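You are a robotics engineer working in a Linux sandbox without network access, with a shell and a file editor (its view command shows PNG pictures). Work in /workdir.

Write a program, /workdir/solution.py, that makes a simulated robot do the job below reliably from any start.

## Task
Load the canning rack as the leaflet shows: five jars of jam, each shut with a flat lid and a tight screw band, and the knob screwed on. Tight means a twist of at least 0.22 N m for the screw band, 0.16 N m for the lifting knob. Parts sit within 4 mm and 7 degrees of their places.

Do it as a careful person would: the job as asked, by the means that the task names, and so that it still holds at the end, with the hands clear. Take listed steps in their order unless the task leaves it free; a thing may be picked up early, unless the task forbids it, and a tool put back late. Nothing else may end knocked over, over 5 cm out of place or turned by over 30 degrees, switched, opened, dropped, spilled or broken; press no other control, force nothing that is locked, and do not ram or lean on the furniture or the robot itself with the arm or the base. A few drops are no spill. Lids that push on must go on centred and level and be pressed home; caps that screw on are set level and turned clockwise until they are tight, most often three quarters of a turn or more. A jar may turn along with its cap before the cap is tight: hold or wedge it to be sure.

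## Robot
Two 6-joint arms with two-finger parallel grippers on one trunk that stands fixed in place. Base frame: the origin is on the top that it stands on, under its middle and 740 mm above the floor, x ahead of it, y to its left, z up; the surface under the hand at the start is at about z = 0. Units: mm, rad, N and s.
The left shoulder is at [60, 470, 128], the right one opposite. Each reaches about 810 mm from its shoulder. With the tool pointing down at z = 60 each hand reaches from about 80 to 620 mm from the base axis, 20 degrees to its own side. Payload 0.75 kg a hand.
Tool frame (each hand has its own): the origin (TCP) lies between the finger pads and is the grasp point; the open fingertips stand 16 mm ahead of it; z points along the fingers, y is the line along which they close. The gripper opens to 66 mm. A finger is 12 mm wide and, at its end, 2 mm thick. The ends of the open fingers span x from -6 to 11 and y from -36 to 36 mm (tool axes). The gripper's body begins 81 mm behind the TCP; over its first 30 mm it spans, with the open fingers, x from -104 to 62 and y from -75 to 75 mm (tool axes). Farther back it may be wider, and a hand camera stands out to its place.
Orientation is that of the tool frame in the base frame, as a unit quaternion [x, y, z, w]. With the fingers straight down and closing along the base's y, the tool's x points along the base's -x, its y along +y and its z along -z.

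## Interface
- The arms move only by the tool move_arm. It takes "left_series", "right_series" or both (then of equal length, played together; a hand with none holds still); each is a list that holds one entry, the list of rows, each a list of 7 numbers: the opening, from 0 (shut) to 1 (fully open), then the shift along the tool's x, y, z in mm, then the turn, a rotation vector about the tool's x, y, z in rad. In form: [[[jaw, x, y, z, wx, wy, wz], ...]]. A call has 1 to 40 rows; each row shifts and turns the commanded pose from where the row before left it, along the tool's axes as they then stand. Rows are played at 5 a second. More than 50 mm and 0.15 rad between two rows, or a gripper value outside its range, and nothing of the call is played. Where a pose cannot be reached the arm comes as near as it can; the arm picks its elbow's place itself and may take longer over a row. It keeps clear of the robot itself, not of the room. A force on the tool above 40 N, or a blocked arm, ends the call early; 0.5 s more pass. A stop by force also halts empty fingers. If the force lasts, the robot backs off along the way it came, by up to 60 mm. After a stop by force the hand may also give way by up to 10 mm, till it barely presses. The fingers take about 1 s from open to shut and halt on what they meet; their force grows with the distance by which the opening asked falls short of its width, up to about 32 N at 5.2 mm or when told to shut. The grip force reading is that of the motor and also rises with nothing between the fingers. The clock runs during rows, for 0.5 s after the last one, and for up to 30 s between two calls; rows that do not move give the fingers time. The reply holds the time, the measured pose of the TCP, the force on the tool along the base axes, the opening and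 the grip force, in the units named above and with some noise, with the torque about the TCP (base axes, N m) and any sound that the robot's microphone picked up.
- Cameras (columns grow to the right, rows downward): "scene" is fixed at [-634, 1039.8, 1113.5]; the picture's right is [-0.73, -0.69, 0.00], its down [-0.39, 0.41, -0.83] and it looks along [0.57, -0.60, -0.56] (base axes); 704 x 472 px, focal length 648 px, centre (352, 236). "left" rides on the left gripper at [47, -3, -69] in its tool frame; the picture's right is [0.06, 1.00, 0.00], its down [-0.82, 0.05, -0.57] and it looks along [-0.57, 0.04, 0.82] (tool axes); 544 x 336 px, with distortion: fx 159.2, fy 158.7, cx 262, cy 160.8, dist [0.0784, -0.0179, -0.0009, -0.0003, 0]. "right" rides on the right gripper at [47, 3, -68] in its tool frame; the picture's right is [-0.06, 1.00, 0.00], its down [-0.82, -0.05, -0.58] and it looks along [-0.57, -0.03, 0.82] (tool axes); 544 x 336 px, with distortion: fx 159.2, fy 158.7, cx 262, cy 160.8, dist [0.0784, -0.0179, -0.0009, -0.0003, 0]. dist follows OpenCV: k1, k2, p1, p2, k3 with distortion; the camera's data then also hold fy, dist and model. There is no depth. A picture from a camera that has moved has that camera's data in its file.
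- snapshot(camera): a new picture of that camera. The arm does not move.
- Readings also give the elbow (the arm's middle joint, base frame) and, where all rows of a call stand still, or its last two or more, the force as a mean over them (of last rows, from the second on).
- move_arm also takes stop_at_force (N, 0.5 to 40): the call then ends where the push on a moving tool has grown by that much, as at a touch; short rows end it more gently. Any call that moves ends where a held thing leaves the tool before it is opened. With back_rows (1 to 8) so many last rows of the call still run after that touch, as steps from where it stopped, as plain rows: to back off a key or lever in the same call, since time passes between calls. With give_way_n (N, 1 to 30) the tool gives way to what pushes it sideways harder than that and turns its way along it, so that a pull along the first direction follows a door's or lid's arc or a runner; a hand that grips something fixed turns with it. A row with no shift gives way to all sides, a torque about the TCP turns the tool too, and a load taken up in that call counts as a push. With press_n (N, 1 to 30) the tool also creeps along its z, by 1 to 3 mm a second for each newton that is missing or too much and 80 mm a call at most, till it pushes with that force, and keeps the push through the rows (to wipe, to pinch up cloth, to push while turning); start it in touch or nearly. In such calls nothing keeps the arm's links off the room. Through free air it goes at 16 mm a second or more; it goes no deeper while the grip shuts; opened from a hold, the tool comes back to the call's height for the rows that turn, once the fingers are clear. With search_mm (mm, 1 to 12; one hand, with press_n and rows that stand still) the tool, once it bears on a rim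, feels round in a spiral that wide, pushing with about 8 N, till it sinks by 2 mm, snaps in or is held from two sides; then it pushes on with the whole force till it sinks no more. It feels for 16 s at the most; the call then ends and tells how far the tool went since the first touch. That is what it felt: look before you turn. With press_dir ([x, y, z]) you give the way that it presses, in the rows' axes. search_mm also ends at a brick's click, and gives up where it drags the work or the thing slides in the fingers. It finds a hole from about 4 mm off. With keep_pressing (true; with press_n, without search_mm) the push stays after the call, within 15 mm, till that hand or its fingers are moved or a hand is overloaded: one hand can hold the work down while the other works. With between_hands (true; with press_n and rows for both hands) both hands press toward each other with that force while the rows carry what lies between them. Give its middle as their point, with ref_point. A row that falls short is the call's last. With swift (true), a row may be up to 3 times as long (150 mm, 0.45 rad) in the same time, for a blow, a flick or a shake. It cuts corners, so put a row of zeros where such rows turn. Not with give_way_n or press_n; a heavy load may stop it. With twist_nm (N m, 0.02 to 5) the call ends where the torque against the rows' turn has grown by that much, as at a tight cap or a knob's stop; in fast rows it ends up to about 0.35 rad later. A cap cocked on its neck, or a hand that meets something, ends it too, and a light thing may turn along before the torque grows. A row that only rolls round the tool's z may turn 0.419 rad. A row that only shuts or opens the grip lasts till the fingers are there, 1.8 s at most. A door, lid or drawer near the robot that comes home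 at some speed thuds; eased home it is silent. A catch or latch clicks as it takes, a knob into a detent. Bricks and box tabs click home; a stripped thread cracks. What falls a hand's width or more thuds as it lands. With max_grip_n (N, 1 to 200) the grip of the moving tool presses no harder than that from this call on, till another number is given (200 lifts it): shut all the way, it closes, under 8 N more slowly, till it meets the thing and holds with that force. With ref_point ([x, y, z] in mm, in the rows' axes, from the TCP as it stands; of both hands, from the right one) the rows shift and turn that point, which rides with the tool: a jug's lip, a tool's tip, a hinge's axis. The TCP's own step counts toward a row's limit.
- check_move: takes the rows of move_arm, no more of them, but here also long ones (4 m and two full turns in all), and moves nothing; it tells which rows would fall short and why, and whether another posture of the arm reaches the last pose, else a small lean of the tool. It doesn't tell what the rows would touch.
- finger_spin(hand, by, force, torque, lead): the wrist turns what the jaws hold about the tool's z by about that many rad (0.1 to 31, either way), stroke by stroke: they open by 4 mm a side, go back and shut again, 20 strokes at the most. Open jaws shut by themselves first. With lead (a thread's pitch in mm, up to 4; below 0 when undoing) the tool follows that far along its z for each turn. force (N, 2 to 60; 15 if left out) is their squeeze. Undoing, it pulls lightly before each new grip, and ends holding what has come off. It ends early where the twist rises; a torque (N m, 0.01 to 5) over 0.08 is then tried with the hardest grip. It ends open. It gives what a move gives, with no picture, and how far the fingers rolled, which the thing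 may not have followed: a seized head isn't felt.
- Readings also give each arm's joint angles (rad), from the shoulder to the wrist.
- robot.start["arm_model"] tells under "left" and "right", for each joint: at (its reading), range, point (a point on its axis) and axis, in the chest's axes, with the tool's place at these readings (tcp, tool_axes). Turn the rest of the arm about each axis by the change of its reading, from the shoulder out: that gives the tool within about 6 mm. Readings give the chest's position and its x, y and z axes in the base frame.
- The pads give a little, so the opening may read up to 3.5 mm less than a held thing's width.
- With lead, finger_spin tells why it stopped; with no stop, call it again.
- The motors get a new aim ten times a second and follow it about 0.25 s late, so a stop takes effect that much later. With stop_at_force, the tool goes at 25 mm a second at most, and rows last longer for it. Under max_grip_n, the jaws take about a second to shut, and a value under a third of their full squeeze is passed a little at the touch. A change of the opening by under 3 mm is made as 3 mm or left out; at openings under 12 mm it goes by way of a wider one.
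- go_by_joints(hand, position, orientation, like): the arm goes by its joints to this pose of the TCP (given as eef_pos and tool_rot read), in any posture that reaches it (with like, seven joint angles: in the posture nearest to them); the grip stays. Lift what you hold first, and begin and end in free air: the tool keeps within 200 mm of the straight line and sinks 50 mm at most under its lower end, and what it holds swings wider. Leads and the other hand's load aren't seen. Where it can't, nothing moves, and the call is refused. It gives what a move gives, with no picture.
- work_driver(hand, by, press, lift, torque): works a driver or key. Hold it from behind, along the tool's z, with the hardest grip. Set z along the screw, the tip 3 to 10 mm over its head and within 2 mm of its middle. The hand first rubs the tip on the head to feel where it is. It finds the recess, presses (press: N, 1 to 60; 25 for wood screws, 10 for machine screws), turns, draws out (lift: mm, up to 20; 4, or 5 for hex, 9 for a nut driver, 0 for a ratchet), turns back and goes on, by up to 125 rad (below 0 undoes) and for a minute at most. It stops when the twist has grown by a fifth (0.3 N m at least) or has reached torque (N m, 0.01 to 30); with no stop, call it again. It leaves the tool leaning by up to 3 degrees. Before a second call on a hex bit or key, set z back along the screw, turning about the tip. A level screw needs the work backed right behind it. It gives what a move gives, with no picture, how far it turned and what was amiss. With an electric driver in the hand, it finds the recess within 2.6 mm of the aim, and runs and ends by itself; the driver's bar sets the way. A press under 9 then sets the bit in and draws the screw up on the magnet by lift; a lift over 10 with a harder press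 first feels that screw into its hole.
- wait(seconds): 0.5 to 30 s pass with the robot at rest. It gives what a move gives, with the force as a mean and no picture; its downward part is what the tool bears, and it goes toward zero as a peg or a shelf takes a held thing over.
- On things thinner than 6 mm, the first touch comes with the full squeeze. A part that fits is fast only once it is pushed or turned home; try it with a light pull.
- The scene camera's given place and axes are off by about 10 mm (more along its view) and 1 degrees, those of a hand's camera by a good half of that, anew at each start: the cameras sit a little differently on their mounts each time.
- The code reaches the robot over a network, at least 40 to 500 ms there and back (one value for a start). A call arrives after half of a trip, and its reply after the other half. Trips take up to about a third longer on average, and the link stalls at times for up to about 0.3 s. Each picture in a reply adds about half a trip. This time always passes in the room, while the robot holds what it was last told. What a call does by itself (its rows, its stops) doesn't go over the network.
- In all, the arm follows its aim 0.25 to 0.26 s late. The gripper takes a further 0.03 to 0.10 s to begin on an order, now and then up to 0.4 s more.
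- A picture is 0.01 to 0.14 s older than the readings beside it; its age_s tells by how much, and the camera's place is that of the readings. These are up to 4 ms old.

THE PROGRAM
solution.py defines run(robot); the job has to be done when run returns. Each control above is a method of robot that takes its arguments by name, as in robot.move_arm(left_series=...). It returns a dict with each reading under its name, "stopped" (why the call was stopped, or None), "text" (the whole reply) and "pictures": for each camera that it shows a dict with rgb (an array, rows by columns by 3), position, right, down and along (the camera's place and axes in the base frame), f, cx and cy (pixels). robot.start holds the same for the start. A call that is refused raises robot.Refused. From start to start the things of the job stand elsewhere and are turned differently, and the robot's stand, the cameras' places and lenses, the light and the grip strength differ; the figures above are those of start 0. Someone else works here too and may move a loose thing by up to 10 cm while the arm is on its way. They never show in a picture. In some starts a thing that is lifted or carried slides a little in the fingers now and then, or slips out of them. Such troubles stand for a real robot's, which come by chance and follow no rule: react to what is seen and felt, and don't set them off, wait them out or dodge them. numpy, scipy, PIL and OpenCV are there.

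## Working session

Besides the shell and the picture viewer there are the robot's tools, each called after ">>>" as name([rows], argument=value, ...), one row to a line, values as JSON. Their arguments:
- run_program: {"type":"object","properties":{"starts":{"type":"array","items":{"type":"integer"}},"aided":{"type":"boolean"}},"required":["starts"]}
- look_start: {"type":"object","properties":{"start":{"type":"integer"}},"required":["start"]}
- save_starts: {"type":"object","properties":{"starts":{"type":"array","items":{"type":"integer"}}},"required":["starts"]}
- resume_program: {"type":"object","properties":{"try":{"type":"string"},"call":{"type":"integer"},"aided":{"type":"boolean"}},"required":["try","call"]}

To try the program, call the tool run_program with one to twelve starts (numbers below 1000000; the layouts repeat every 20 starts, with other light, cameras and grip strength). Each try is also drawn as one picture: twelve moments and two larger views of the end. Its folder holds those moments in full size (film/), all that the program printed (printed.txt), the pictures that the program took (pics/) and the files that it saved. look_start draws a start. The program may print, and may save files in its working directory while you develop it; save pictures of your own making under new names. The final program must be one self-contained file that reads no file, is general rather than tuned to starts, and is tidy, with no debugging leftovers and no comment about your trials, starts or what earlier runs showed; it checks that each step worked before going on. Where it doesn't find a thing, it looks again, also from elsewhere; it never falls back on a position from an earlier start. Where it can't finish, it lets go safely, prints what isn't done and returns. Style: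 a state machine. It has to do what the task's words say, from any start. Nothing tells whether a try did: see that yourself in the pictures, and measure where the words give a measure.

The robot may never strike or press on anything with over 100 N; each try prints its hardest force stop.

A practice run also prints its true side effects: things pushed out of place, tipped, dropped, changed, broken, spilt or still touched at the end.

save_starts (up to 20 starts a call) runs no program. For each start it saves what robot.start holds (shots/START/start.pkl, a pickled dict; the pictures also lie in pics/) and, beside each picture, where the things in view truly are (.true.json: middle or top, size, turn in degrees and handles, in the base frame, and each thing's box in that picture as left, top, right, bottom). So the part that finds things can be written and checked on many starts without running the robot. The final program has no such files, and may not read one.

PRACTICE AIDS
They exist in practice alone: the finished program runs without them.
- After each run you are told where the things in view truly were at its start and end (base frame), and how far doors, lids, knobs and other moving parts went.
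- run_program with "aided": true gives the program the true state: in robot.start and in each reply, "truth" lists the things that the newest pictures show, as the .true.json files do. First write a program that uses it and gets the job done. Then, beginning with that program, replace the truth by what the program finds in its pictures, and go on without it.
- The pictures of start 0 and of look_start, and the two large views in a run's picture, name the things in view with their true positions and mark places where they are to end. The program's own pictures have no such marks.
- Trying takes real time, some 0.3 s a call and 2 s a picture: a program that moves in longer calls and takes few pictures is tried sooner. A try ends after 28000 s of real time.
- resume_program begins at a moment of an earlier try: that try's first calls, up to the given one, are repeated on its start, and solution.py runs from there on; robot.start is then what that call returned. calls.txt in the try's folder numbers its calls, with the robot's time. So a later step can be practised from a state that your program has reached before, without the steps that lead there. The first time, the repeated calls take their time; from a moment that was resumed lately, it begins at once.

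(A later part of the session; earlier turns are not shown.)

```bash
cd /workdir/dev; cat p3_view.py
```

```text
# ---------------------------------------------------------------- pictures

# A finger's outline in the tool frame, with y counted from the inner face: far edge, tip, near edge.
FINGER = np.array([[[-2.28, 0, 15.85], [-26.96, 6.89, -52.07]],
                   [[-2.28, 0, 15.85], [7.48, 0, 15.87]],
                   [[7.48, 1.78, 15.87], [17.83, 24.64, -35.95]]])


def blur(image, sigma):
    return cv2.GaussianBlur(image, (0, 0), sigma)


def sample(image, uv):
    """The image's values at pixel places."""
    flat = np.asarray(uv, np.float32).reshape(-1, 2)
    padded = np.resize(flat, (-(-max(len(flat), 1) // 256), 256, 2))
    values = cv2.remap(image, padded, None, cv2.INTER_LINEAR, borderMode=cv2.BORDER_REPLICATE)
    return values.reshape(-1, *image.shape[2:])[:len(flat)].reshape(uv.shape[:-1] + image.shape[2:])


def fit(residual, x, spread, scale=0.5, rounds=4):
    """Robust Gauss-Newton for residuals in pixels; x is drawn toward 0 with the given spread."""
    x, spread = np.array(x, float), np.asarray(spread, float)
    for _ in range(rounds):
        r = residual(x)
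        slopes = np.stack([(residual(x + e * 1e-3) - r) * 1e3 for e in np.diag(spread)], 1)
        weighted = slopes.T / (scale ** 2 + r ** 2)
        x -= spread * np.linalg.solve(weighted @ slopes + np.eye(len(x)), weighted @ r + x / spread)
    return x


def steepest(profiles, steps, reach):
    """Where each profile (sampled every half pixel) rises most within reach, and by how much."""
    rise = profiles[:, 4:] - profiles[:, :-4]
    places = steps[2:-2]
    best = np.where(np.abs(places) <= reach, rise * (1 - 0.3 * (places / reach) ** 2), -np.inf).argmax(1)
    near = np.clip(best[:, None] + np.arange(-3, 4), 0, len(places) - 1)
    weights = np.maximum(np.take_along_axis(rise, near, 1), 0) ** 3 + 1e-12
    return (weights * places[near]).sum(1) / weights.sum(1), rise[np.arange(len(rise)), best]


def across(uv, normals, reach):
    """Pixel places along each normal, and their distances."""
    steps = np.arange(-np.ceil(reach) - 2.5, np.ceil(reach) + 2.6, 0.5)
    return uv[:, None] + steps[:, None] * normals[:, None], steps


def camera_pose(picture):
    axes = np.array([picture["right"], picture["down"], picture["along"]]).T
    return frame(rot(rotvec(axes)), picture["position"])


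class View:
    """A picture of a hand's camera, with the tool's pose and the camera's place on the tool."""

    def __init__(self, picture, tool, mount, width):
        self.rgb = blur(picture["rgb"].astype(np.float32), 0.5)
        self.grey = self.rgb.mean(2)
        self.size = np.array(self.grey.shape[::-1])
        self.focal = np.array([picture["f"], picture.get("fy", picture["f"])])
        self.centre = np.array([picture["cx"], picture["cy"]]) - 0.5
        self.dist = picture.get("dist", np.zeros(5))
        self.tool, self.mount, self.width = tool, mount, width
        self.free = self.beside_fingers()

    @property
    def pose(self):
        return self.tool @ self.mount

    @property
    def eye(self):
        return self.pose[:3, 3]

    @cached_property
    def colours(self):
        """For each colour of the job, 1 at the pixels that have it."""
        red, green, blue = np.log(blur(self.rgb, 0.7) + 3).transpose(2, 0, 1)
        red, blue = red - green, blue - green
        wood = (red > 0.0) & (red < 0.6) & (blue < -0.14) & (red + blue > -0.25)
        teal = (red < -0.13) & (red + blue < -0.1) & (blue > -0.16)
        dark = self.grey < 0.58 * np.percentile(self.grey[self.free > 0], 40)
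        masks = {"jam": (red > 0.3) & (red + blue > 0.27),
                 "steel": (red + blue > -0.07) & (red < 0.22) & (blue > -0.14) & (self.grey > 50),
                 "gold": (blue < -0.16) & (red + blue < -0.16),
                 "black": dark & (red + blue > -0.1) & (red < 0.3),
                 "wood": wood, "teal": teal, "table": wood | teal}
        return {name: blur(mask.astype(np.float32), 0.7) for name, mask in masks.items()}

    def pixels(self, local):
        """Pixel places of points in the camera's frame."""
        k1, k2, p1, p2 = self.dist[:4]
        depth = np.maximum(local[..., 2], 1.0)
        x, y = local[..., 0] / depth, local[..., 1] / depth
        r2 = np.minimum(x * x + y * y, 3.6)
        gain = 1 + r2 * (k1 + r2 * k2)
        return np.stack([x * gain + 2 * p1 * x * y + p2 * (r2 + 2 * x * x),
                         y * gain + p1 * (r2 + 2 * y * y) + 2 * p2 * x * y], -1) * self.focal + self.centre

    def project(self, points, pose=None):
        """Pixel places of points in the base frame, or in the frame of the given pose."""
        return self.pixels(apply(inv(self.pose) if pose is None else inv(self.pose) @ pose, points))

    def rays(self, uv):
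        local = np.concatenate([(uv - self.centre) / self.focal, np.ones(uv.shape[:-1] + (1,))], -1)
        for _ in range(8):
            local[..., :2] += 0.9 * (uv - self.pixels(local)) / self.focal
        return unit(local @ self.pose[:3, :3].T)

    def on_plane(self, uv, height, pose=np.eye(4)):
        """Where the pixels' rays meet the plane at this height, in the frame of the pose."""
        eye, rays = apply(inv(pose), self.eye), self.rays(uv) @ pose[:3, :3]
        return eye + rays * ((height - eye[2]) / np.minimum(rays[..., 2:], -1e-3))

    def beside_fingers(self):
        """1 for the pixels that show neither the fingers nor the picture's border."""
        free = np.zeros(self.grey.shape, np.uint8)
        free[3:-3, 3:-3] = 1
        shares = np.linspace(0, 1.15, 12)[:, None]
        far, _, near = FINGER[:, :1] + shares * (FINGER[:, 1:] - FINGER[:, :1])
        for side in (1, -1):
            outline = (np.vstack([far[::-1], FINGER[1, 1:], near]) + [0, self.width / 2, 0]) * [1, side, 1]
            uv = self.project(outline, self.tool)
            edge = self.centre[0] + side * 900
            uv = np.vstack([uv, [[edge, uv[-1, 1] - 25], [edge, 900], [uv[0, 0], 900]]])
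            cv2.fillPoly(free, [uv.round().astype(np.int32)], 0)
        return cv2.erode(free, np.ones((5, 5), np.uint8)).astype(np.float32)

    def hide(self, pose, radius, height):
        """Leaves out the pixels that a round thing with its top at this pose covers."""
        circle = radius * np.array([level(a) for a in np.linspace(0, 2 * np.pi, 24)])
        uv = self.project(np.vstack([circle, circle - height * UP]), pose)
        cv2.fillConvexPoly(self.free, cv2.convexHull(uv.round().astype(np.int32)), 0.0)

    def shows(self, uv):
        return sample(self.free, uv) > 0.9

    def plan(self, image, low, high, height, cell, pose=None):
        """The image as seen from above on a level plane: values, visibility and the cells' places."""
        x, y = np.meshgrid(np.arange(low[0], high[0], cell), np.arange(low[1], high[1], cell), indexing="ij")
        points = np.stack([x, y, np.full(x.shape, float(height))], -1)
        uv = self.project(points, pose)
        return sample(image, uv), self.shows(uv), points


def find_mount(views, nominal):
    """The camera's true place on the tool, from the outlines of the fingers; None if they don't fit."""
    shares = [np.linspace(0.08, 0.92, 24), np.linspace(0.25, 0.75, 4), np.linspace(0.08, 0.85, 24)]
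    line = np.vstack([a + t[:, None] * (b - a) for (a, b), t in zip(FINGER, shares)])
    ahead = np.vstack([np.tile(unit(b - a), (len(t), 1)) for (a, b), t in zip(FINGER, shares)])
    outward = np.r_[np.full(24, -1.0), np.ones(28)]
    spread = np.array([6, 6, 10, 0.01, 0.01, 0.01])

    def mount(x):
        return nominal @ frame(rot(x[3:]), x[:3])

    def outline(view, x):
        points = np.stack([line, line + ahead]) + [0, view.width / 2, 0]
        uv, beyond = view.pixels(apply(inv(mount(x)), np.concatenate([points, points * [1, -1, 1]], 1)))
        return uv, unit(beyond - uv)[:, ::-1] * [1, -1] * np.r_[outward, -outward][:, None]

    def contrast(x, gap):
        total = 0.0
        for view, soft in zip(views, softened):
            uv, normals = outline(view, x)
            total += np.clip(sample(soft, uv + gap * normals) - sample(soft, uv - gap * normals), -0.3, 0.6).mean()
        return total

    def misfit(x):
        return np.concatenate([((outline(view, x)[0] - uv) * normals).sum(1)[ok] for view, uv, normals, ok in edges])

    softened = [np.log(blur(view.grey, 1.5) + 5) for view in views]
    draws, x = np.random.default_rng(0), np.zeros(6)
    for count, width, gap in ((500, 0.85, 8), (300, 0.3, 5), (200, 0.1, 3)):
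        x = max([x, *(x + draws.normal(size=(count, 6)) * spread * width)], key=lambda v: contrast(v, gap))
    for reach in (8, 5, 3, 2.5):
        edges = []
        for view in views:
            uv, normals = outline(view, x)
            places, steps = across(uv, normals, reach)
            profiles = sample(view.grey, places)
            rough = steepest(np.log(profiles + 10), steps, reach)[0]
            uv = uv + rough[:, None] * normals
            places, steps = across(uv, normals, 1.5)
            offsets, rise = steepest(sample(view.grey, places), steps, 1.5)
            inside = ((uv > 3) & (uv < view.size - 4)).all(1)
            edges.append((view, uv + offsets[:, None] * normals, normals, inside & (rise > 8)))
        x = fit(misfit, x, spread, 0.4)
    return mount(x) if (np.abs(misfit(x)) < 0.6).sum() > 50 * len(views) else None


# ---------------------------------------------------------------- the rack

PLATE_RADIUS, PLATE_TOP, HOLE_PITCH = 101.0, 6.0, 12.0
HOLES = np.array([HOLE_PITCH * (k + 4 / 3) * level(2 * np.pi * i / count) + PLATE_TOP * UP
                  for k, count in enumerate((8, 14, 20, 27, 33, 39, 46)) for i in range(count)])
HOLE_TREE = cKDTree(HOLES)


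def dark_spots(view, low, high, pose=None):
    """Pixel places of the hole-sized dark spots at the height of the rack's plate."""
    shade, seen, points = view.plan(np.log(view.grey + 5), low, high, PLATE_TOP, 0.75, pose)
    spots = blur(shade, 4.0) - blur(shade, 1.7)
    i, j = np.nonzero(((spots == ndimage.maximum_filter(spots, 9)) & (spots > 0.09) & seen)[2:-2, 2:-2])
    i, j = i + 2, j + 2
    top, before, after = spots[i, j], np.stack([spots[i - 1, j], spots[i, j - 1]]), np.stack([spots[i + 1, j], spots[i, j + 1]])
    places = points[i, j]
    places[:, :2] += (0.375 * (after - before) / (2 * top - after - before + 1e-9)).T
    return view.project(places, pose)


def match_holes(view, uv, rack, spread, gates=(3.5, 2.0, 1.2)):
    """Fits the rack's pose to the dark spots; gives it and the number of holes that match."""
    x = np.zeros(6)
    for gate in gates:
        gaps, which = HOLE_TREE.query(view.on_plane(uv, PLATE_TOP, nudged(rack, x)))
        near = gaps < gate
        if near.sum() < 8:
            return rack, 0
        x = fit(lambda v: (view.project(HOLES[which[near]], nudged(rack, v)) - uv[near]).ravel(), x, spread, gate / 4, 3)
    rack = nudged(rack, x)
    return rack, int((HOLE_TREE.query(view.on_plane(uv, PLATE_TOP, rack))[0] < 0.9).sum())


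def search_rack(view, low, high):
    """The rack's pose from the pattern of its holes, looked for in a stretch of the top; or None."""
    uv = dark_spots(view, np.subtract(low, PLATE_RADIUS), np.add(high, PLATE_RADIUS))
    red, green, blue = sample(blur(view.rgb, 3), uv).T
    uv = uv[(red < 1.35 * blue) & (green < 1.25 * red)]
    if len(uv) < 40:
        return None
    spots = view.on_plane(uv, PLATE_TOP)[:, :2]
    tree = cKDTree(spots)
    regular = (np.abs(tree.query(spots, 5)[0][:, 1:] - 13) < 4.5).sum(1) >= 3
    if regular.sum() < 25:
        return None
    middle = spots[regular][np.argmax(cKDTree(spots[regular]).query_ball_point(spots[regular], 70, return_length=True))]
    for _ in range(4):
        middle = spots[regular & (np.linalg.norm(spots - middle, axis=1) < 110)].mean(0)
    near = np.linalg.norm(spots - middle, axis=1) < 135
    uv, spots = uv[near], spots[near]
    centres = middle + np.stack(np.meshgrid(*[np.arange(-50, 50.1, 1.25)] * 2), -1).reshape(-1, 2)
    rounds = np.linalg.norm(spots - centres[:, None], axis=2) / HOLE_PITCH
    scales = np.arange(0.92, 1.081, 0.02)
    scores = np.array([(np.cos(2 * np.pi * (rounds * s - 4 / 3)) * (rounds * s < 7.9)).sum(1) for s in scales])
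    scores[scores < ndimage.maximum_filter(scores.reshape(-1, 81, 81), 3).reshape(scores.shape)] = 0
    spread = np.array([15, 15, 15, 0.06, 0.06, 0.06])
    best, most = None, 39
    for s, c in zip(*np.unravel_index(np.argsort(-scores, axis=None)[:4], scores.shape)):
        start = frame(origin=view.eye + scales[s] * (np.r_[centres[c], 0] - view.eye))

        def off_circle(x):
            radii = np.hypot(*view.on_plane(uv, PLATE_TOP, nudged(start, x))[:, :2].T) / HOLE_PITCH - 4 / 3
            return HOLE_PITCH * (radii - np.clip(np.round(radii), 0, 6))

        rack = nudged(start, fit(off_circle, np.zeros(6), spread, 1.0, 6))
        places = view.on_plane(uv, PLATE_TOP, rack)
        turns = [rot(UP * a) for a in np.radians(np.arange(0, 360, 0.75))]
        turn = max(turns, key=lambda t: np.exp(-HOLE_TREE.query(places @ t)[0] ** 2 / 4).sum())
        rack, count = match_holes(view, uv, rack @ frame(turn), spread)
        if count > most:
            best, most = rack, count
        if count > 0.7 * len(uv):
            break
    return None if best is None else track_rack(view, best)[0]


def track_rack(view, rack, spread=(6, 6, 6, 0.03, 0.03, 0.03)):
    """The rack's pose near a known one, and the number of holes that bear it out."""
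    uv = dark_spots(view, (-102, -102), (102, 102), rack)
    return match_holes(view, uv, rack, spread)
```

```bash
cd /workdir/dev; cat p4_things.py p5_hand.py
```

```text
# ---------------------------------------------------------------- jars, lids, bands and the knob

RADIAL = np.array([level(a) for a in np.linspace(0, 2 * np.pi, 72, endpoint=False)])
OPPONENT = np.array([[0.17, 1.0, 0.35], [0.17, -1.0, 0.35], [0.17, 0.0, -0.7]])
MAT_TOP = 8.0


class Kind:
    """A round thing. Its pose has the origin in the middle of its top and z up its axis.

    Each ring of its outline is (radius, height, side, inner, tint). Side 1 is the arc toward the
    camera and -1 the far one; an inner ring is seen against what lies inside it; tint is 1 where the
    kind's colour is on the thing's own side of the ring and -1 where it is on the other.
    """

    def __init__(self, name, width, height, top, slant, colour, face, rings):
        self.name, self.width, self.height, self.top, self.slant = name, width, height, top, slant
        self.colour, self.face, self.rings = colour, face, np.array(rings, float)

    def outline(self, view, pose):
        """Points of the outline that the view shows, their pixels, the way into the thing and their tints."""
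        eye = apply(inv(pose), view.eye)
        radius, height, side, inner, _ = self.rings.T[:, :, None]
        points = radius[..., None] * RADIAL + height[..., None] * UP
        sight = unit(eye - points)
        shown = (sight * RADIAL).sum(2) * side > 0.03
        for k in np.flatnonzero(inner):
            passing = points + sight * ((height[k] - height) / sight[..., 2])[..., None]
            blocked = (inner > 0) & (np.hypot(passing[..., 0], passing[..., 1]) > radius[k] - 0.3)
            blocked[k] = False
            shown &= ~blocked
        ring, place = np.nonzero(shown)
        points, inward = points[shown], RADIAL[place] * (2 * inner[ring] - 1)
        uv = view.project(points, pose)
        normals = unit(view.project(points + np.cross(UP, inward), pose) - uv)[:, ::-1] * [1, -1]
        normals *= np.sign(((view.project(points + inward, pose) - uv) * normals).sum(1))[:, None]
        clear = view.shows(uv - 3 * normals) & view.shows(uv)
        return points[clear], uv[clear], normals[clear], self.rings[ring[clear], 4]


JAR = Kind("jar", 55, 66, 72, 0.17, "jam", (0, 17), [(21.5, -8.9, -1, 1, -1), (20.9, 0, 1, 1, -1), (24.4, 0.2, -1, 0, 0)])
LID = Kind("lid", 50, 5, 19, 0.05, "steel", (0, 23), [(25.05, 0, -1, 0, 1), (25.1, -0.5, 1, 0, 1)])
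BAND = Kind("band", 57, 15, 21, 0.15, "gold", (21, 28), [(28.6, -0.5, -1, 0, 1), (20.5, -0.5, 1, 1, 1), (28.1, -15.8, 1, 0, 1)])
KNOB = Kind("knob", 32, 26, 30, 0.05, "black", (0, 14), [(15.7, -2.2, -1, 0, 1), (15.7, -13.6, 1, 0, 1)])


def colour_edges(view, uv, normals, reach):
    """Where the colour first leaves the background's, along each normal; and whether it does so clearly."""
    for span, softness in ((reach, 12.0), (1.0, 1e3)):
        places, steps = across(uv, normals, span)
        colours = sample(view.rgb, places) @ OPPONENT
        gap = np.linalg.norm(colours - colours[:, :3].mean(1, keepdims=True), axis=2)
        offsets, rise = steepest(gap * softness / (gap + softness), steps, span)
        uv = uv + offsets[:, None] * normals
    return uv, rise > 3.0


def search_outline(kind, views, guess, spread):
    """The nudge of the guess, out of many random ones, that lays the outline on the strongest edges."""
    draws, middle, scatter = np.random.default_rng(0), np.zeros(6), np.diag(spread ** 2)
    for gap in (4.0, 3.0, 2.5, 2.0, 1.5):
        tries = draws.multivariate_normal(middle, scatter, 250)
        turns = Rotation.from_rotvec(tries[:, 3:]).as_matrix() @ guess[:3, :3]
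        scores = -0.004 * ((tries / spread) ** 2).sum(1)
        for view in views:
            points, _, normals, tints = kind.outline(view, nudged(guess, middle))
            uv = view.project(points @ turns.transpose(0, 2, 1) + (guess[:3, 3] + tries[:, :3])[:, None])
            within, without = uv + gap * normals, uv - gap * normals
            contrast = np.linalg.norm((sample(view.rgb, within) - sample(view.rgb, without)) @ OPPONENT, axis=2)
            colour = view.colours[kind.colour]
            marks = contrast / (contrast + 20) + 0.5 * tints * (sample(colour, within) - sample(colour, without))
            scores += marks.sum(1) / max(len(points), 20) / len(views)
        best = tries[np.argsort(-scores)[:20]]
        middle, scatter = best.mean(0), 1.5 * np.cov(best.T) + np.diag((0.04 * spread) ** 2)
    return middle


def fit_thing(kind, views, guess, spread, search=True):
    """The pose near the guess that fits the outline in these views, and the share of the outline that bears it out."""
    spread = np.r_[spread, 1e-6]
    x = search_outline(kind, views, guess, spread) if search else np.zeros(6)

    def misfit(x):
        pose = nudged(guess, x)
        return np.concatenate([((view.project(points, pose) - uv) * normals).sum(1) for view, points, uv, normals in edges])

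    for reach in (3, 2, 1.5):
        edges, count = [], 0
        for view in views:
            points, uv, normals, _ = kind.outline(view, nudged(guess, x))
            uv, clear = colour_edges(view, uv, normals, reach)
            edges.append((view, points[clear], uv[clear], normals[clear]))
            count += len(points)
        if count < 25:
            return guess, 0.0
        x = fit(misfit, x, spread, 0.25 * reach, 3)
    return nudged(guess, x), float((np.abs(misfit(x)) < 0.7).sum() / max(count, 45))


def disc(inside, outside, cell):
    steps = np.arange(-np.ceil(outside / cell), np.ceil(outside / cell) + 1) * cell
    radii = np.hypot(*np.meshgrid(steps, steps))
    kernel = ((radii >= inside) & (radii <= outside)).astype(np.float32)
    return kernel / kernel.sum()


def likely_places(kind, view, low, high, height):
    """Places at this height where a patch of the kind's colour and size shows, the best first."""
    colour, seen, points = view.plan(view.colours[kind.colour], np.subtract(low, 40), np.add(high, 40), height, 2.0)
    seen = (seen & (np.linalg.norm((points - view.eye)[..., :2], axis=2) < 1.7 * (view.eye[2] - height))).astype(np.float32)

    def share(inside, outside):
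        kernel = disc(inside, outside, 2.0)
        shown = cv2.filter2D(seen, -1, kernel, borderType=cv2.BORDER_CONSTANT)
        return cv2.filter2D(colour * seen, -1, kernel, borderType=cv2.BORDER_CONSTANT) / (shown + 0.02), shown

    inside, outside = kind.face
    score, shown = share(inside, outside)
    score = score - 0.8 * share(outside + 5, outside + 10)[0] - (share(0, inside - 7)[0] if inside else 0)
    score = blur(np.where(shown > 0.7, score, 0), 1.0)
    peaks = (score == ndimage.maximum_filter(score, 11)) & (score > 0.3)
    places = points[peaks][np.argsort(-score[peaks])]
    return [p for p in places if (p[:2] > low).all() and (p[:2] < high).all()][:12]


def share_of(view, colour, pose, radii):
    """How much of these circles round the pose's origin has the colour, of what the view shows of them."""
    uv = view.project(RADIAL * np.reshape(radii, (-1, 1, 1)), pose).reshape(-1, 2)
    shown = view.shows(uv)
    return float(sample(view.colours[colour], uv)[shown].sum() / max(shown.sum(), 1))


def face_share(kind, view, pose):
    inside, outside = kind.face
    return share_of(view, kind.colour, pose, np.linspace(inside + 1.5, outside - 3, 3))


def find_things(kind, view, low, high):
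    """The things of a kind that the view shows standing in a stretch of the table: (pose, quality) each."""
    found = []
    for place in likely_places(kind, view, low, high, kind.top):
        if any(np.linalg.norm(pose[:3, 3] - place) < 0.6 * kind.width for pose, _ in found):
            continue
        pose, quality = fit_thing(kind, [view], frame(origin=place), [4, 4, 3, kind.slant, kind.slant])
        clear = share_of(view, "table", frame(origin=pose[:3, 3]), kind.width / 2 + np.array([10, 18]))
        if quality > 0.6 and abs(pose[2, 3] - kind.top) < 14 and face_share(kind, view, pose) > 0.4 and clear > 0.35:
            found.append((pose, quality))
    return found

# ---------------------------------------------------------------- a hand with its camera

OFFSET_SPREAD = np.radians([1.3, 0.5, 0.5, 3.0, 2.2, 2.5])


def gripper_points(width):
    """Points on the gripper's outside, in the tool frame."""
    points = [(x, side * y, 16 - h) for h in range(0, 97, 8) for side in (1, -1)
              for x in np.linspace(-2.3 - 0.365 * h, 7.5 + 0.2 * h, 3 + h // 20)
              for y in (width / 2 + 0.1 * h, min(width / 2 + 2 + 0.44 * h, 78))]
    points += [(x, y, -81) for x in np.linspace(-104, 62, 12) for y in np.linspace(-75, 75, 11)]
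    points += [(x, y, z) for x, z in ((40, -60), (55, -55), (70, -55), (78, -70)) for y in np.linspace(-24, 24, 5)]
    return np.array(points, float)


class Hand(Arm):
    """An arm with its camera, and the pose in the tool frame of what it holds."""

    def __init__(self, robot, side):
        super().__init__(robot, side)
        self.nominal = inv(self.read_pose) @ camera_pose(robot.start["pictures"][side])
        self.mount = self.nominal
        self.kind, self.held = None, None

    def look(self):
        picture = self.robot.snapshot(camera=self.side)["pictures"][self.side]
        exact = self.solve(camera_pose(picture) @ inv(self.nominal), self.q)
        self.q = self.q if exact is None else exact
        return View(picture, self.pose, self.mount, self.width)

    def bearing(self, point):
        return heading_of(point - self.shoulder)

    def within_reach(self, pose):
        """The pose, with the fingers leant away from the shoulder as far as the reach needs; or None."""
        axis = np.cross(level(self.bearing(pose[:3, 3])), UP)
        for lean in (0, 0.06, 0.12, 0.2, 0.3, 0.4, 0.5, -0.1, -0.2):
            leant = nudged(pose, np.r_[0, 0, 0, lean * axis])
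            if self.posture(leant) is not None:
                return leant
        return None

    def above(self, pose, height):
        """The pose at this height, within reach."""
        high = self.within_reach(raised(pose, height - pose[2, 3]))
        if high is None:
            raise Trouble(f"the {self.side} arm can't get above {np.round(pose[:3, 3])}")
        return high

    def rise(self, height):
        if self.pose[2, 3] < height - 12:
            self.move(self.above(self.pose, height), settle=0)

    def fly(self, pose, height):
        """Up to the height, across, and down to the pose if that is lower."""
        self.rise(height)
        goal = self.above(pose, max(height, pose[2, 3]))
        self.travel(goal, step=45)
        if np.linalg.norm(self.pose[:3, 3] - goal[:3, 3]) > 25:
            raise Trouble(f"the {self.side} arm didn't get to {np.round(goal[:3, 3])}")
        if pose[2, 3] < height - 1:
            self.move(pose)

    def holds(self):
        return self.kind is not None and -6 < self.width - self.kind.width < 3


def find_offsets(hands, sightings):
    """Sets the arms' joint offsets from (hand, joint readings, rack in the tool frame) of a rack at rest.

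    Gives the rack's pose and the worst misfit in mm.
    """
    hand, q, seen = sightings[-1]
    rough = hand.forward(q)[0] @ seen
    start = frame(rot(UP * heading_of(rough[:3, 0])), rough[:3, 3] * [1, 1, 0])

    def rack(x):
        return nudged(start, np.r_[x[12:14], 0, 0, 0, x[14]])

    def misfit(x):
        offsets = dict(zip(hands, x[:12].reshape(2, 6)))
        return np.concatenate([difference(hand.forward(q + offsets[hand])[0] @ seen, rack(x)) * [1, 1, 1, 250, 250, 250]
                               for hand, q, seen in sightings])

    x = np.zeros(15)
    for scale in (20, 3, 0.5):
        x = fit(misfit, x, np.r_[OFFSET_SPREAD, OFFSET_SPREAD, 60, 60, 0.3], scale)
    for hand, offsets in zip(hands, x[:12].reshape(2, 6)):
        hand.offsets = offsets
    return rack(x), float(np.abs(misfit(x)).max())
```

```bash
cd /workdir/dev; cat p6_job.py harness.py rec.py build.py; cat ../solution.py
```

```text
# ---------------------------------------------------------------- the job

SLOT_RADIUS, RING_TOP, POST_TOP, POST_WIDTH = 70.0, 31.0, 100.0, 11.0
TIP = np.array([2.6, 0.0, 16.0])
CLEAR = 145.0
EMPTY, JARRED, LIDDED, BANDED, TIGHT = range(5)

# For each kind: its arm, how far below its top the fingertips go, the grip in N and how far its top ends above the rim.
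HANDLING = {JAR: ("right", 24.0, 200, 0.0), LID: ("left", 3.5, 12, 2.0),
            BAND: ("left", 11.0, 15, 6.0), KNOB: ("right", 11.0, 200, 0.0)}
STRETCH = {"left": ((70, 20), (640, 580)), "right": ((40, -540), (640, -60))}
SURVEY = {"left": [(230, 150, 0), (370, 170, 0), (370, 330, 0), (230, 330, 0), (380, 450, 0), (240, 240, -1.5), (300, 400, 1.4)],
          "right": [(180, -250, 0), (340, -280, 0), (420, -330, 0), (260, -400, 0), (330, -180, 0), (200, -280, 1.8), (340, -380, -1.2)]}
PARK = {"left": (240, 380, 230), "right": (240, -380, 230)}


def upright(pose):
    return frame(swing(pose[:3, 2], UP) @ pose[:3, :3], pose[:3, 3])


def apart(a, b):
    """The level distance between two poses."""
    return float(np.linalg.norm(a[:2, 3] - b[:2, 3]))


class Slot:
    """A wire ring of the rack: how far it is loaded, and where each arm has seen its jar's rim."""

    def __init__(self, index):
        self.place = SLOT_RADIUS * level(np.pi / 2 + index * 2 * np.pi / 5)
        self.stage, self.rims = EMPTY, {}


class Job:
    """The state machine: each state is a method that returns the next one."""

    def __init__(self, robot):
        self.hands = {side: Hand(robot, side) for side in ("left", "right")}
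        self.left, self.right = self.hands.values()
        self.slots = [Slot(i) for i in range(5)]
        self.loose = {kind: [] for kind in HANDLING}
        self.rack = self.kind = self.slot = self.thing = self.lean = None
        self.knob_tight = False

    # ---- helpers

    @property
    def hand(self):
        return self.hands[HANDLING[self.kind][0]]

    def park(self, hand):
        pose = frame(hand_axes(0), PARK[hand.side])
        if apart(hand.pose, pose) > 20:
            hand.fly(pose, CLEAR)

    def rim(self, slot, hand):
        """The pose of the rim of the slot's jar, as this hand knows it."""
        return slot.rims.get(hand.side, frame(origin=apply(self.rack, slot.place + (PLATE_TOP + JAR.height) * UP)))

    def clearance(self, pose, width, own):
        """How far the gripper at this pose keeps from all but the thing at own."""
        posts = [(0, 0, 52, 70), (0, 0, 40, 900), (*self.rack[:2, 3], 103, RING_TOP), (*self.rack[:2, 3], 6, POST_TOP)]
        others = [(self.rim(s, self.right), 29, 6) for s in self.slots if s.stage > EMPTY]
        others += [(p, kind.width / 2, 2) for kind, things in self.loose.items() for p, _ in things]
        posts += [(*p[:2, 3], radius, p[2, 3] + more) for p, radius, more in others if apart(p, own) > 25]
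        points, posts = apply(pose, gripper_points(width)), np.array(posts)
        gaps = np.maximum(np.linalg.norm(points[:, None, :2] - posts[:, :2], axis=2) - posts[:, 2], points[:, 2:] - posts[:, 3])
        behind = max(own[0, 3], 380) + 50 + 0.4 * points[:, 2] - points[:, 0]  # the leaflet leans behind the things
        return min(gaps.min(), behind.min())

    def best_heading(self, hand, pose_at, width, own, turns=np.arange(-3.0, 3.01, 0.2)):
        """The heading near the arm's own bearing at which the tool's pose is reachable and clear; or None."""
        bearing, best, least = hand.bearing(own[:3, 3]), None, np.inf
        for turn in sorted(turns, key=abs):
            if 3 * abs(turn) >= least:
                break
            pose = pose_at(bearing + turn)
            if hand.posture(pose) is None or hand.posture(raised(pose, 20)) is None:
                continue
            gap = self.clearance(pose, width, own)
            cost = 3 * abs(turn) + 2 * max(0.0, 12 - gap)
            if gap > 0 and cost < least:
                best, least = bearing + turn, cost
        return best

    def grasp(self, kind, thing, heading, lean):
        """The tool's pose that takes the thing."""
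        axes = swing(UP, thing[:3, 2]) @ hand_axes(heading, lean)
        return frame(axes, thing[:3, 3] - HANDLING[kind][1] * thing[:3, 2] - axes @ TIP)

    def setting(self, hand, seat, heading):
        """The tool's pose that puts what it holds at the seat."""
        axes = hand_axes(heading, self.lean)
        axes = swing(axes @ hand.held[:3, 2], seat[:3, 2]) @ axes
        return frame(axes, seat[:3, 3] - axes @ hand.held[:3, 3])

    def note(self, kind, view):
        """Updates the list of loose things of a kind from a view."""
        found = [f for f in find_things(kind, view, *STRETCH[HANDLING[kind][0]]) if apart(f[0], self.rack) > PLATE_RADIUS]
        for pose, quality in found:
            quality -= np.linalg.norm(view.eye - pose[:3, 3]) / 1500
            near = [t for t in self.loose[kind] if apart(t[0], pose) < 0.8 * kind.width]
            if all(quality > q for _, q in near):
                self.forget(kind, pose)
                self.loose[kind].append((pose, quality))
        return found

    def forget(self, kind, pose):
        self.loose[kind] = [t for t in self.loose[kind] if apart(t[0], pose) >= 0.8 * kind.width]

    def follow_rack(self, view):
        """Updates the rack's pose from a view of the right hand; tells whether it showed."""
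        rack, count = track_rack(view, self.rack, (4, 4, 1.5, 0.006, 0.006, 0.03))
        spots = len(dark_spots(view, (-65, -65), (65, 65), rack))
        if count < max(20, 0.6 * spots):
            rack = search_rack(view, self.rack[:2, 3] - 110, self.rack[:2, 3] + 110)
        if rack is not None:
            self.rack = rack
        return rack is not None

    # ---- states

    def fit_cameras(self):
        for hand in (self.right, self.left):
            views = [hand.look()]
            for width in (40, 20, 55, 30):
                hand.set_jaw(width)
                views.append(hand.look())
                mount = find_mount(views[-3:], hand.nominal) if len(views) >= 3 else None
                if mount is not None:
                    break
            hand.set_jaw(FULL_OPENING)
            if mount is None:
                raise Trouble(f"the {hand.side} camera doesn't show its fingers")
            hand.mount = mount
        return self.fit_arms

    def fit_arms(self):
        sightings = []
        for hand, other in ((self.left, self.right), (self.right, self.left)):
            self.park(other)
            place, count = None, 0
            if sightings:
                place = (other.forward(sightings[-1][1])[0] @ sightings[-1][2])[:3, 3]
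            for turn, back, height, lean in ((0, 130, 230, 0.15), (0.7, 70, 170, 0.3), (-0.7, 70, 170, 0.3), (0, 30, 200, 0.4),
                                             (0, 150, 150, 0), (0.4, 110, 240, 0.2), (-0.4, 110, 240, 0.2), (0, 190, 260, 0.3)):
                aim = np.array([330.0, -40, 0]) if place is None else place
                heading = hand.bearing(aim) + turn
                pose = hand.within_reach(frame(hand_axes(heading, lean), aim * [1, 1, 0] - back * level(heading) + height * UP))
                if pose is None or np.hypot(*pose[:2, 3]) < 190 or count >= 5:
                    continue
                hand.fly(pose, CLEAR)
                view = hand.look()
                rack = search_rack(view, (120, -220), (540, 140))
                if rack is not None and track_rack(view, rack)[1] >= 70:
                    sightings.append((hand, hand.q.copy(), inv(view.tool) @ rack))
                    place, count = rack[:3, 3], count + 1
            if count < 3:
                raise Trouble(f"the {hand.side} hand doesn't see the rack")
        self.rack, worst = find_offsets([self.left, self.right], sightings)
        print("offsets", np.degrees([self.left.offsets, self.right.offsets]).round(2), worst, len(sightings), self.rack[:3, 3])
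        if worst > 2.5:
            raise Trouble("the sightings of the rack don't agree")
        return self.fetch_rack

    def rack_spot(self, views):
        """A bare place on the table where both arms reach all of the rack's rings."""
        bare = False
        for view in views:
            wood, seen, points = view.plan(view.colours["wood"], (40, -260), (540, 180), 0.0, 2.0)
            bare = bare | (seen & (wood > 0.5))
        bare |= np.linalg.norm(points[..., :2] - self.rack[:2, 3], axis=2) < PLATE_RADIUS + 6
        room = 2.0 * ndimage.distance_transform_edt(np.pad(ndimage.binary_closing(np.pad(bare, 2, "edge"), iterations=2)[2:-2, 2:-2], 1))[1:-1, 1:-1]
        rings = points[..., None, :2] + np.array([self.rack[:3, :3] @ s.place for s in self.slots])[:, :2]
        left, right = (np.linalg.norm(rings - hand.shoulder[:2], axis=3).max(2) for hand in (self.left, self.right))
        mast = np.linalg.norm(rings, axis=3).min(2)
        cost = np.maximum(left, 560) + 5 * np.maximum(right - 555, 0) + 3 * np.maximum(150 - mast, 0)
        cost += 1.5 * np.maximum(114 - room, 0) + 30 * np.maximum(PLATE_RADIUS + 4 - room, 0)
        best = np.unravel_index(np.argmin(cost), cost.shape)
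        print("spot", points[best], room[best], left[best], right[best], mast[best])
        if room[best] < PLATE_RADIUS or left[best] > 645:
            raise Trouble("there is no bare place for the rack")
        return points[best]

    def fetch_rack(self):
        """Carries the empty rack by its post to where both arms reach it."""
        hand, views = self.right, []
        for x, y, heading in ((200, -40, 1.3), (200, -160, 0.9), (190, -100, 0)):
            hand.fly(frame(hand_axes(heading), (x, y, 250)), CLEAR)
            views.append(hand.look())
        for view in views:
            self.note(JAR, view)
        spot = self.rack_spot(views)
        heading = hand.bearing(self.rack[:3, 3])

        def hold(lean):
            axes = hand_axes(heading, lean)
            return frame(axes, apply(self.rack, 62 * UP) - axes @ TIP)

        lean = next((v for v in (0, 0.1, 0.2, 0.3, 0.4) if hand.posture(raised(hold(v), 35)) is not None), 0.4)
        hand.jaw = 45 / FULL_OPENING
        hand.fly(hand.above(shifted(hold(lean), -25 * level(heading)), CLEAR), CLEAR)
        if not self.follow_rack(hand.look()):
            raise Trouble("the rack doesn't show")
        hand.move(raised(hold(lean), 25), hold(lean), step=20)
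        hand.settle_at(hold(lean), within=1.2)
        hand.set_jaw(0, max_grip_n=200)
        if abs(hand.width - POST_WIDTH) > 4:
            raise Trouble("the fingers missed the rack's post")
        taken = hand.pose
        put = shifted(taken, (spot - self.rack[:3, 3]) * [1, 1, 0])
        hand.settle_at(raised(taken, 30), within=4)
        print('lifted', hand.pose[:3, 3] - taken[:3, 3])
        hand.move(raised(put, 30), step=15)
        print('carried', hand.pose[:3, 3] - put[:3, 3])
        hand.settle_at(raised(put, 10), within=2)
        hand.move(raised(put, -1), step=4, free=False)
        print('down', hand.pose[:3, 3] - put[:3, 3])
        self.rack = hand.pose @ inv(taken) @ self.rack
        self.rack = frame(rot(UP * heading_of(self.rack[:3, 0])), self.rack[:3, 3] * [1, 1, 0])
        hand.set_jaw(45)
        hand.rise(CLEAR)
        hand.jaw = 1.0
        hand.move(shifted(hand.pose, -40 * level(heading) + 25 * UP))
        if not self.follow_rack(hand.look()):
            raise Trouble("the rack doesn't show")
        print('rack', self.rack[:3, 3], self.rack[:3, 2])
        return self.plan if np.linalg.norm(self.rack[:2, 3] - spot[:2]) < 12 else self.fetch_rack

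    def plan(self):
        """Picks the next step, in the leaflet's order."""
        stage = min(slot.stage for slot in self.slots)
        if stage == BANDED:
            return None
        self.kind = (JAR, LID, BAND)[stage]
        hand = self.hand
        self.park(self.left if hand is self.right else self.right)
        self.slot = max((s for s in self.slots if s.stage == stage),
                        key=lambda s: np.linalg.norm(self.rim(s, hand)[:2, 3] - hand.shoulder[:2]))
        rim = self.rim(self.slot, hand)
        for self.lean in (0, 0.08, 0.16, 0.24, 0.32, 0.4, 0.48):
            if self.best_heading(hand, lambda a: raised(self.grasp(self.kind, rim, a, self.lean), 12), FULL_OPENING, rim,
                                 np.arange(-0.6, 0.61, 0.2) if self.lean else np.arange(-3.0, 3.01, 0.2)) is not None:
                return self.find
        raise Trouble(f"the {hand.side} arm can't reach a ring of the rack")

    def find(self):
        """Finds a loose thing of the kind and looks at it from above."""
        kind, hand = self.kind, self.hand
        hand.jaw = 1.0
        outlooks = list(SURVEY[hand.side])
        while True:
            if not self.loose[kind]:
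                if not outlooks:
                    raise Trouble(f"no loose {kind.name} is to be seen")
                x, y, heading = outlooks.pop(0)
                hand.fly(frame(hand_axes(heading), (x, y, 230)), CLEAR)
                view = hand.look()
                for other in HANDLING:
                    if HANDLING[other][0] == hand.side:
                        self.note(other, view)
                continue
            guess = max(self.loose[kind], key=lambda t: min(t[1], 0.7) - apart(t[0], self.rack) / 3000)[0]
            heading = self.best_heading(hand, lambda a: self.grasp(kind, guess, a, self.lean), FULL_OPENING, guess)
            self.forget(kind, guess)
            if heading is None:
                continue
            hand.fly(hand.above(frame(hand_axes(heading, self.lean), guess[:3, 3]), max(CLEAR, guess[2, 3] + 95)), CLEAR)
            near = [pose for pose, _ in self.note(kind, hand.look()) if apart(pose, guess) < 25]
            if near:
                self.thing = near[0]
                return self.pick

    def pick(self):
        kind, hand = self.kind, self.hand
        self.forget(kind, self.thing)
        heading = self.best_heading(hand, lambda a: self.grasp(kind, self.thing, a, self.lean), FULL_OPENING, self.thing)
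        if heading is None:
            raise Trouble(f"the {kind.name} can't be reached")
        for _ in range(3):
            guess = self.thing
            pose = self.grasp(kind, guess, heading, self.lean)
            hand.move(hand.within_reach(shifted(pose, (HANDLING[kind][1] + 28) * guess[:3, 2])))
            self.thing, quality = fit_thing(kind, [hand.look()], guess, [2.5, 2.5, 2.5, 0.07, 0.07])
            print('  near', kind.name, self.thing[:3, 3].round(1), self.thing[:3, 2].round(3), round(quality, 2), self.lean)
            if quality < 0.6:
                return self.find
            if angle(self.thing[:3, 2], UP) < 0.085:
                self.thing = upright(self.thing)
            if apart(self.thing, guess) < 4 and angle(self.thing[:3, 2], guess[:3, 2]) < 0.08:
                break
        pose = self.grasp(kind, self.thing, heading, self.lean)
        axis = self.thing[:3, 2]
        hand.move(shifted(pose, (HANDLING[kind][1] + 8) * axis), pose, step=[20, 10])
        hand.settle_at(pose, within=1.0)
        print('  at', difference(hand.pose, pose).round(2))
        hand.set_jaw(0, max_grip_n=HANDLING[kind][2])
        hand.kind, hand.held = kind, inv(hand.pose) @ self.thing
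        hand.held[1, 3] = 0
        print('  width', hand.width)
        if not hand.holds():
            raise Trouble(f"the fingers missed the {kind.name}")
        hand.move(shifted(pose, 15 * axis), hand.above(pose, pose[2, 3] + 50), step=[10, 25])
        self.check_hold(hand, hand.look())
        return self.place

    def check_hold(self, hand, view):
        """Measures how the thing sits in the fingers, and leaves it out of the view."""
        if not hand.holds():
            raise Trouble(f"the {hand.kind.name} slipped out of the fingers")
        pose, quality = fit_thing(hand.kind, [view], view.tool @ hand.held, [2, 2, 2, 0.08, 0.08])
        print('  held', (inv(view.tool) @ pose)[:3, 3].round(1), (inv(view.tool) @ pose)[:3, 2].round(3), round(quality, 2), 'was', hand.held[:3, 3].round(1), hand.held[:3, 2].round(3))
        if quality > 0.55:
            hand.held = inv(view.tool) @ pose
        view.hide(view.tool @ hand.held, hand.kind.width / 2 + 2, hand.kind.height)

    def place(self):
        kind, hand, slot = self.kind, self.hand, self.slot
        seat = raised(self.rim(slot, hand), HANDLING[kind][3])
        heading = self.best_heading(hand, lambda a: self.setting(hand, seat, a), FULL_OPENING, seat)
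        if heading is None:
            raise Trouble(f"the {kind.name}'s place can't be reached")
        hand.fly(hand.above(self.setting(hand, seat, heading), CLEAR + (30 if kind is JAR else 0)), CLEAR + (30 if kind is JAR else 0))
        if kind is JAR:
            hand.move(raised(self.setting(hand, seat, heading), 50))
        view = hand.look()
        self.check_hold(hand, view)
        if kind is JAR:
            before = self.rack
            if not self.follow_rack(view):
                raise Trouble("the rack doesn't show")
            print('  rack', difference(self.rack, before).round(2))
        else:
            rim, quality = fit_thing(JAR if kind is LID else LID, [view], self.rim(slot, hand), [2, 2, 1.5, 0.005, 0.005])
            print('  rim', difference(rim, self.rim(slot, hand)).round(2), round(quality, 2))
            if kind is LID:
                slot.rims[hand.side] = upright(rim)
        pose = self.setting(hand, raised(upright(self.rim(slot, hand)), HANDLING[kind][3]), heading)
        entry = {JAR: RING_TOP - PLATE_TOP, LID: 4, BAND: 12}[kind]
        hand.move(raised(pose, entry + 14))
        hand.settle_at(raised(pose, entry + 5))
        print('  over', difference(hand.pose, raised(pose, entry + 5)).round(2))
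        hand.move(pose, step=5, free=False)
        print('  down', difference(hand.pose, pose).round(2), hand.force)
        hand.set_jaw(FULL_OPENING)
        hand.kind = None
        hand.move(raised(pose, HANDLING[kind][1] + 8), hand.above(pose, CLEAR), step=[12, 30])
        view = hand.look()
        seen, quality = fit_thing(kind, [view], raised(self.rim(slot, hand), HANDLING[kind][3]), [2.5, 2.5, 3, 0.05, 0.05])
        print('  placed', difference(seen, self.rim(slot, hand)).round(2), round(quality, 2))
        slot.stage += 1
        return self.plan
"""dev only: runs a Job with checkpoints; resumes from a checkpoint"""
import sys,pickle,traceback,time,os,json; sys.path.insert(0,'/workdir/dev')
import core
from core import *
from rec import Recorder
np.set_printoptions(precision=2,suppress=True,linewidth=200)
KINDS={k.name:k for k in (JAR,LID,BAND,KNOB)}
class P(pickle.Pickler):
    def persistent_id(s,o):
        if isinstance(o,Recorder): return 'robot'
        if isinstance(o,Kind): return o.name
def save(job,state,robot):
    os.makedirs('ck',exist_ok=True); P(open('ck/%03d.pkl'%robot.n,'wb')).dump((job,state.__name__ if state else None))
def load(path,robot):
    class U(pickle.Unpickler):
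        def persistent_load(s,i): return robot if i=='robot' else KINDS[i]
    job,name=U(open(path,'rb')).load(); robot.n=int(os.path.basename(path)[:3]); return job,name
def loop(job,state,robot,stop=None):
    try:
        while state:
            save(job,state,robot); print('[%d] %s'%(robot.n,state.__name__),job.kind.name if job.kind else '','t=%.0f'%max(h.reply['time'] for h in job.hands.values()))
            if stop and stop(job,state): break
            robot.tag=state.__name__; state=state()
        save(job,state,robot); print('[%d] end'%robot.n)
    except Exception: traceback.print_exc(file=sys.stdout)
    finally: robot.save()
import pickle, zlib, numpy as np
class Recorder:
    """wraps the robot; logs calls; pictures are kept in the pickle"""
    def __init__(s,robot,keep_truth=True):
        s._r=robot; s.start=robot.start; s.Refused=robot.Refused; s.log=[('start',{},robot.start)]; s.tag=None; s.truth=robot.start.get('truth'); s.n=0
    def __getattr__(s,name):
        f=getattr(s._r,name)
        def g(**k):
            s.n+=1
            r=f(**k); s.log.append((name,dict(k,tag=s.tag),r))
            if r.get('truth') is not None: s.truth=r['truth']
            return r
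        return g
    def save(s,path='rec.pkl'): pickle.dump(s.log,open(path,'wb'))
def shots(path):
    """[(tag, side, picture, last move reply, truth)]"""
    log=pickle.load(open(path,'rb')); last=log[0][2]; out=[]
    for n,k,r in log[1:]:
        if n=='snapshot': out.append((k['tag'],k['camera'],r['pictures'][k['camera']],last,r.get('truth')))
        elif 'time' in r: last=r
    return log[0][2],out
import glob,sys
def core(): return ''.join(open(f).read() for f in sorted(glob.glob('/workdir/dev/p[0-9]_*.py')))
if __name__=='__main__':
    open('/workdir/dev/core.py','w').write(core())
    if len(sys.argv)>1 and sys.argv[1]=='final': open('/workdir/solution.py','w').write(core())
import sys; sys.path.insert(0,'/workdir/dev')
from harness import *
def run(robot):
    robot=Recorder(robot); job=Job(robot); loop(job,job.fit_cameras,robot)
```

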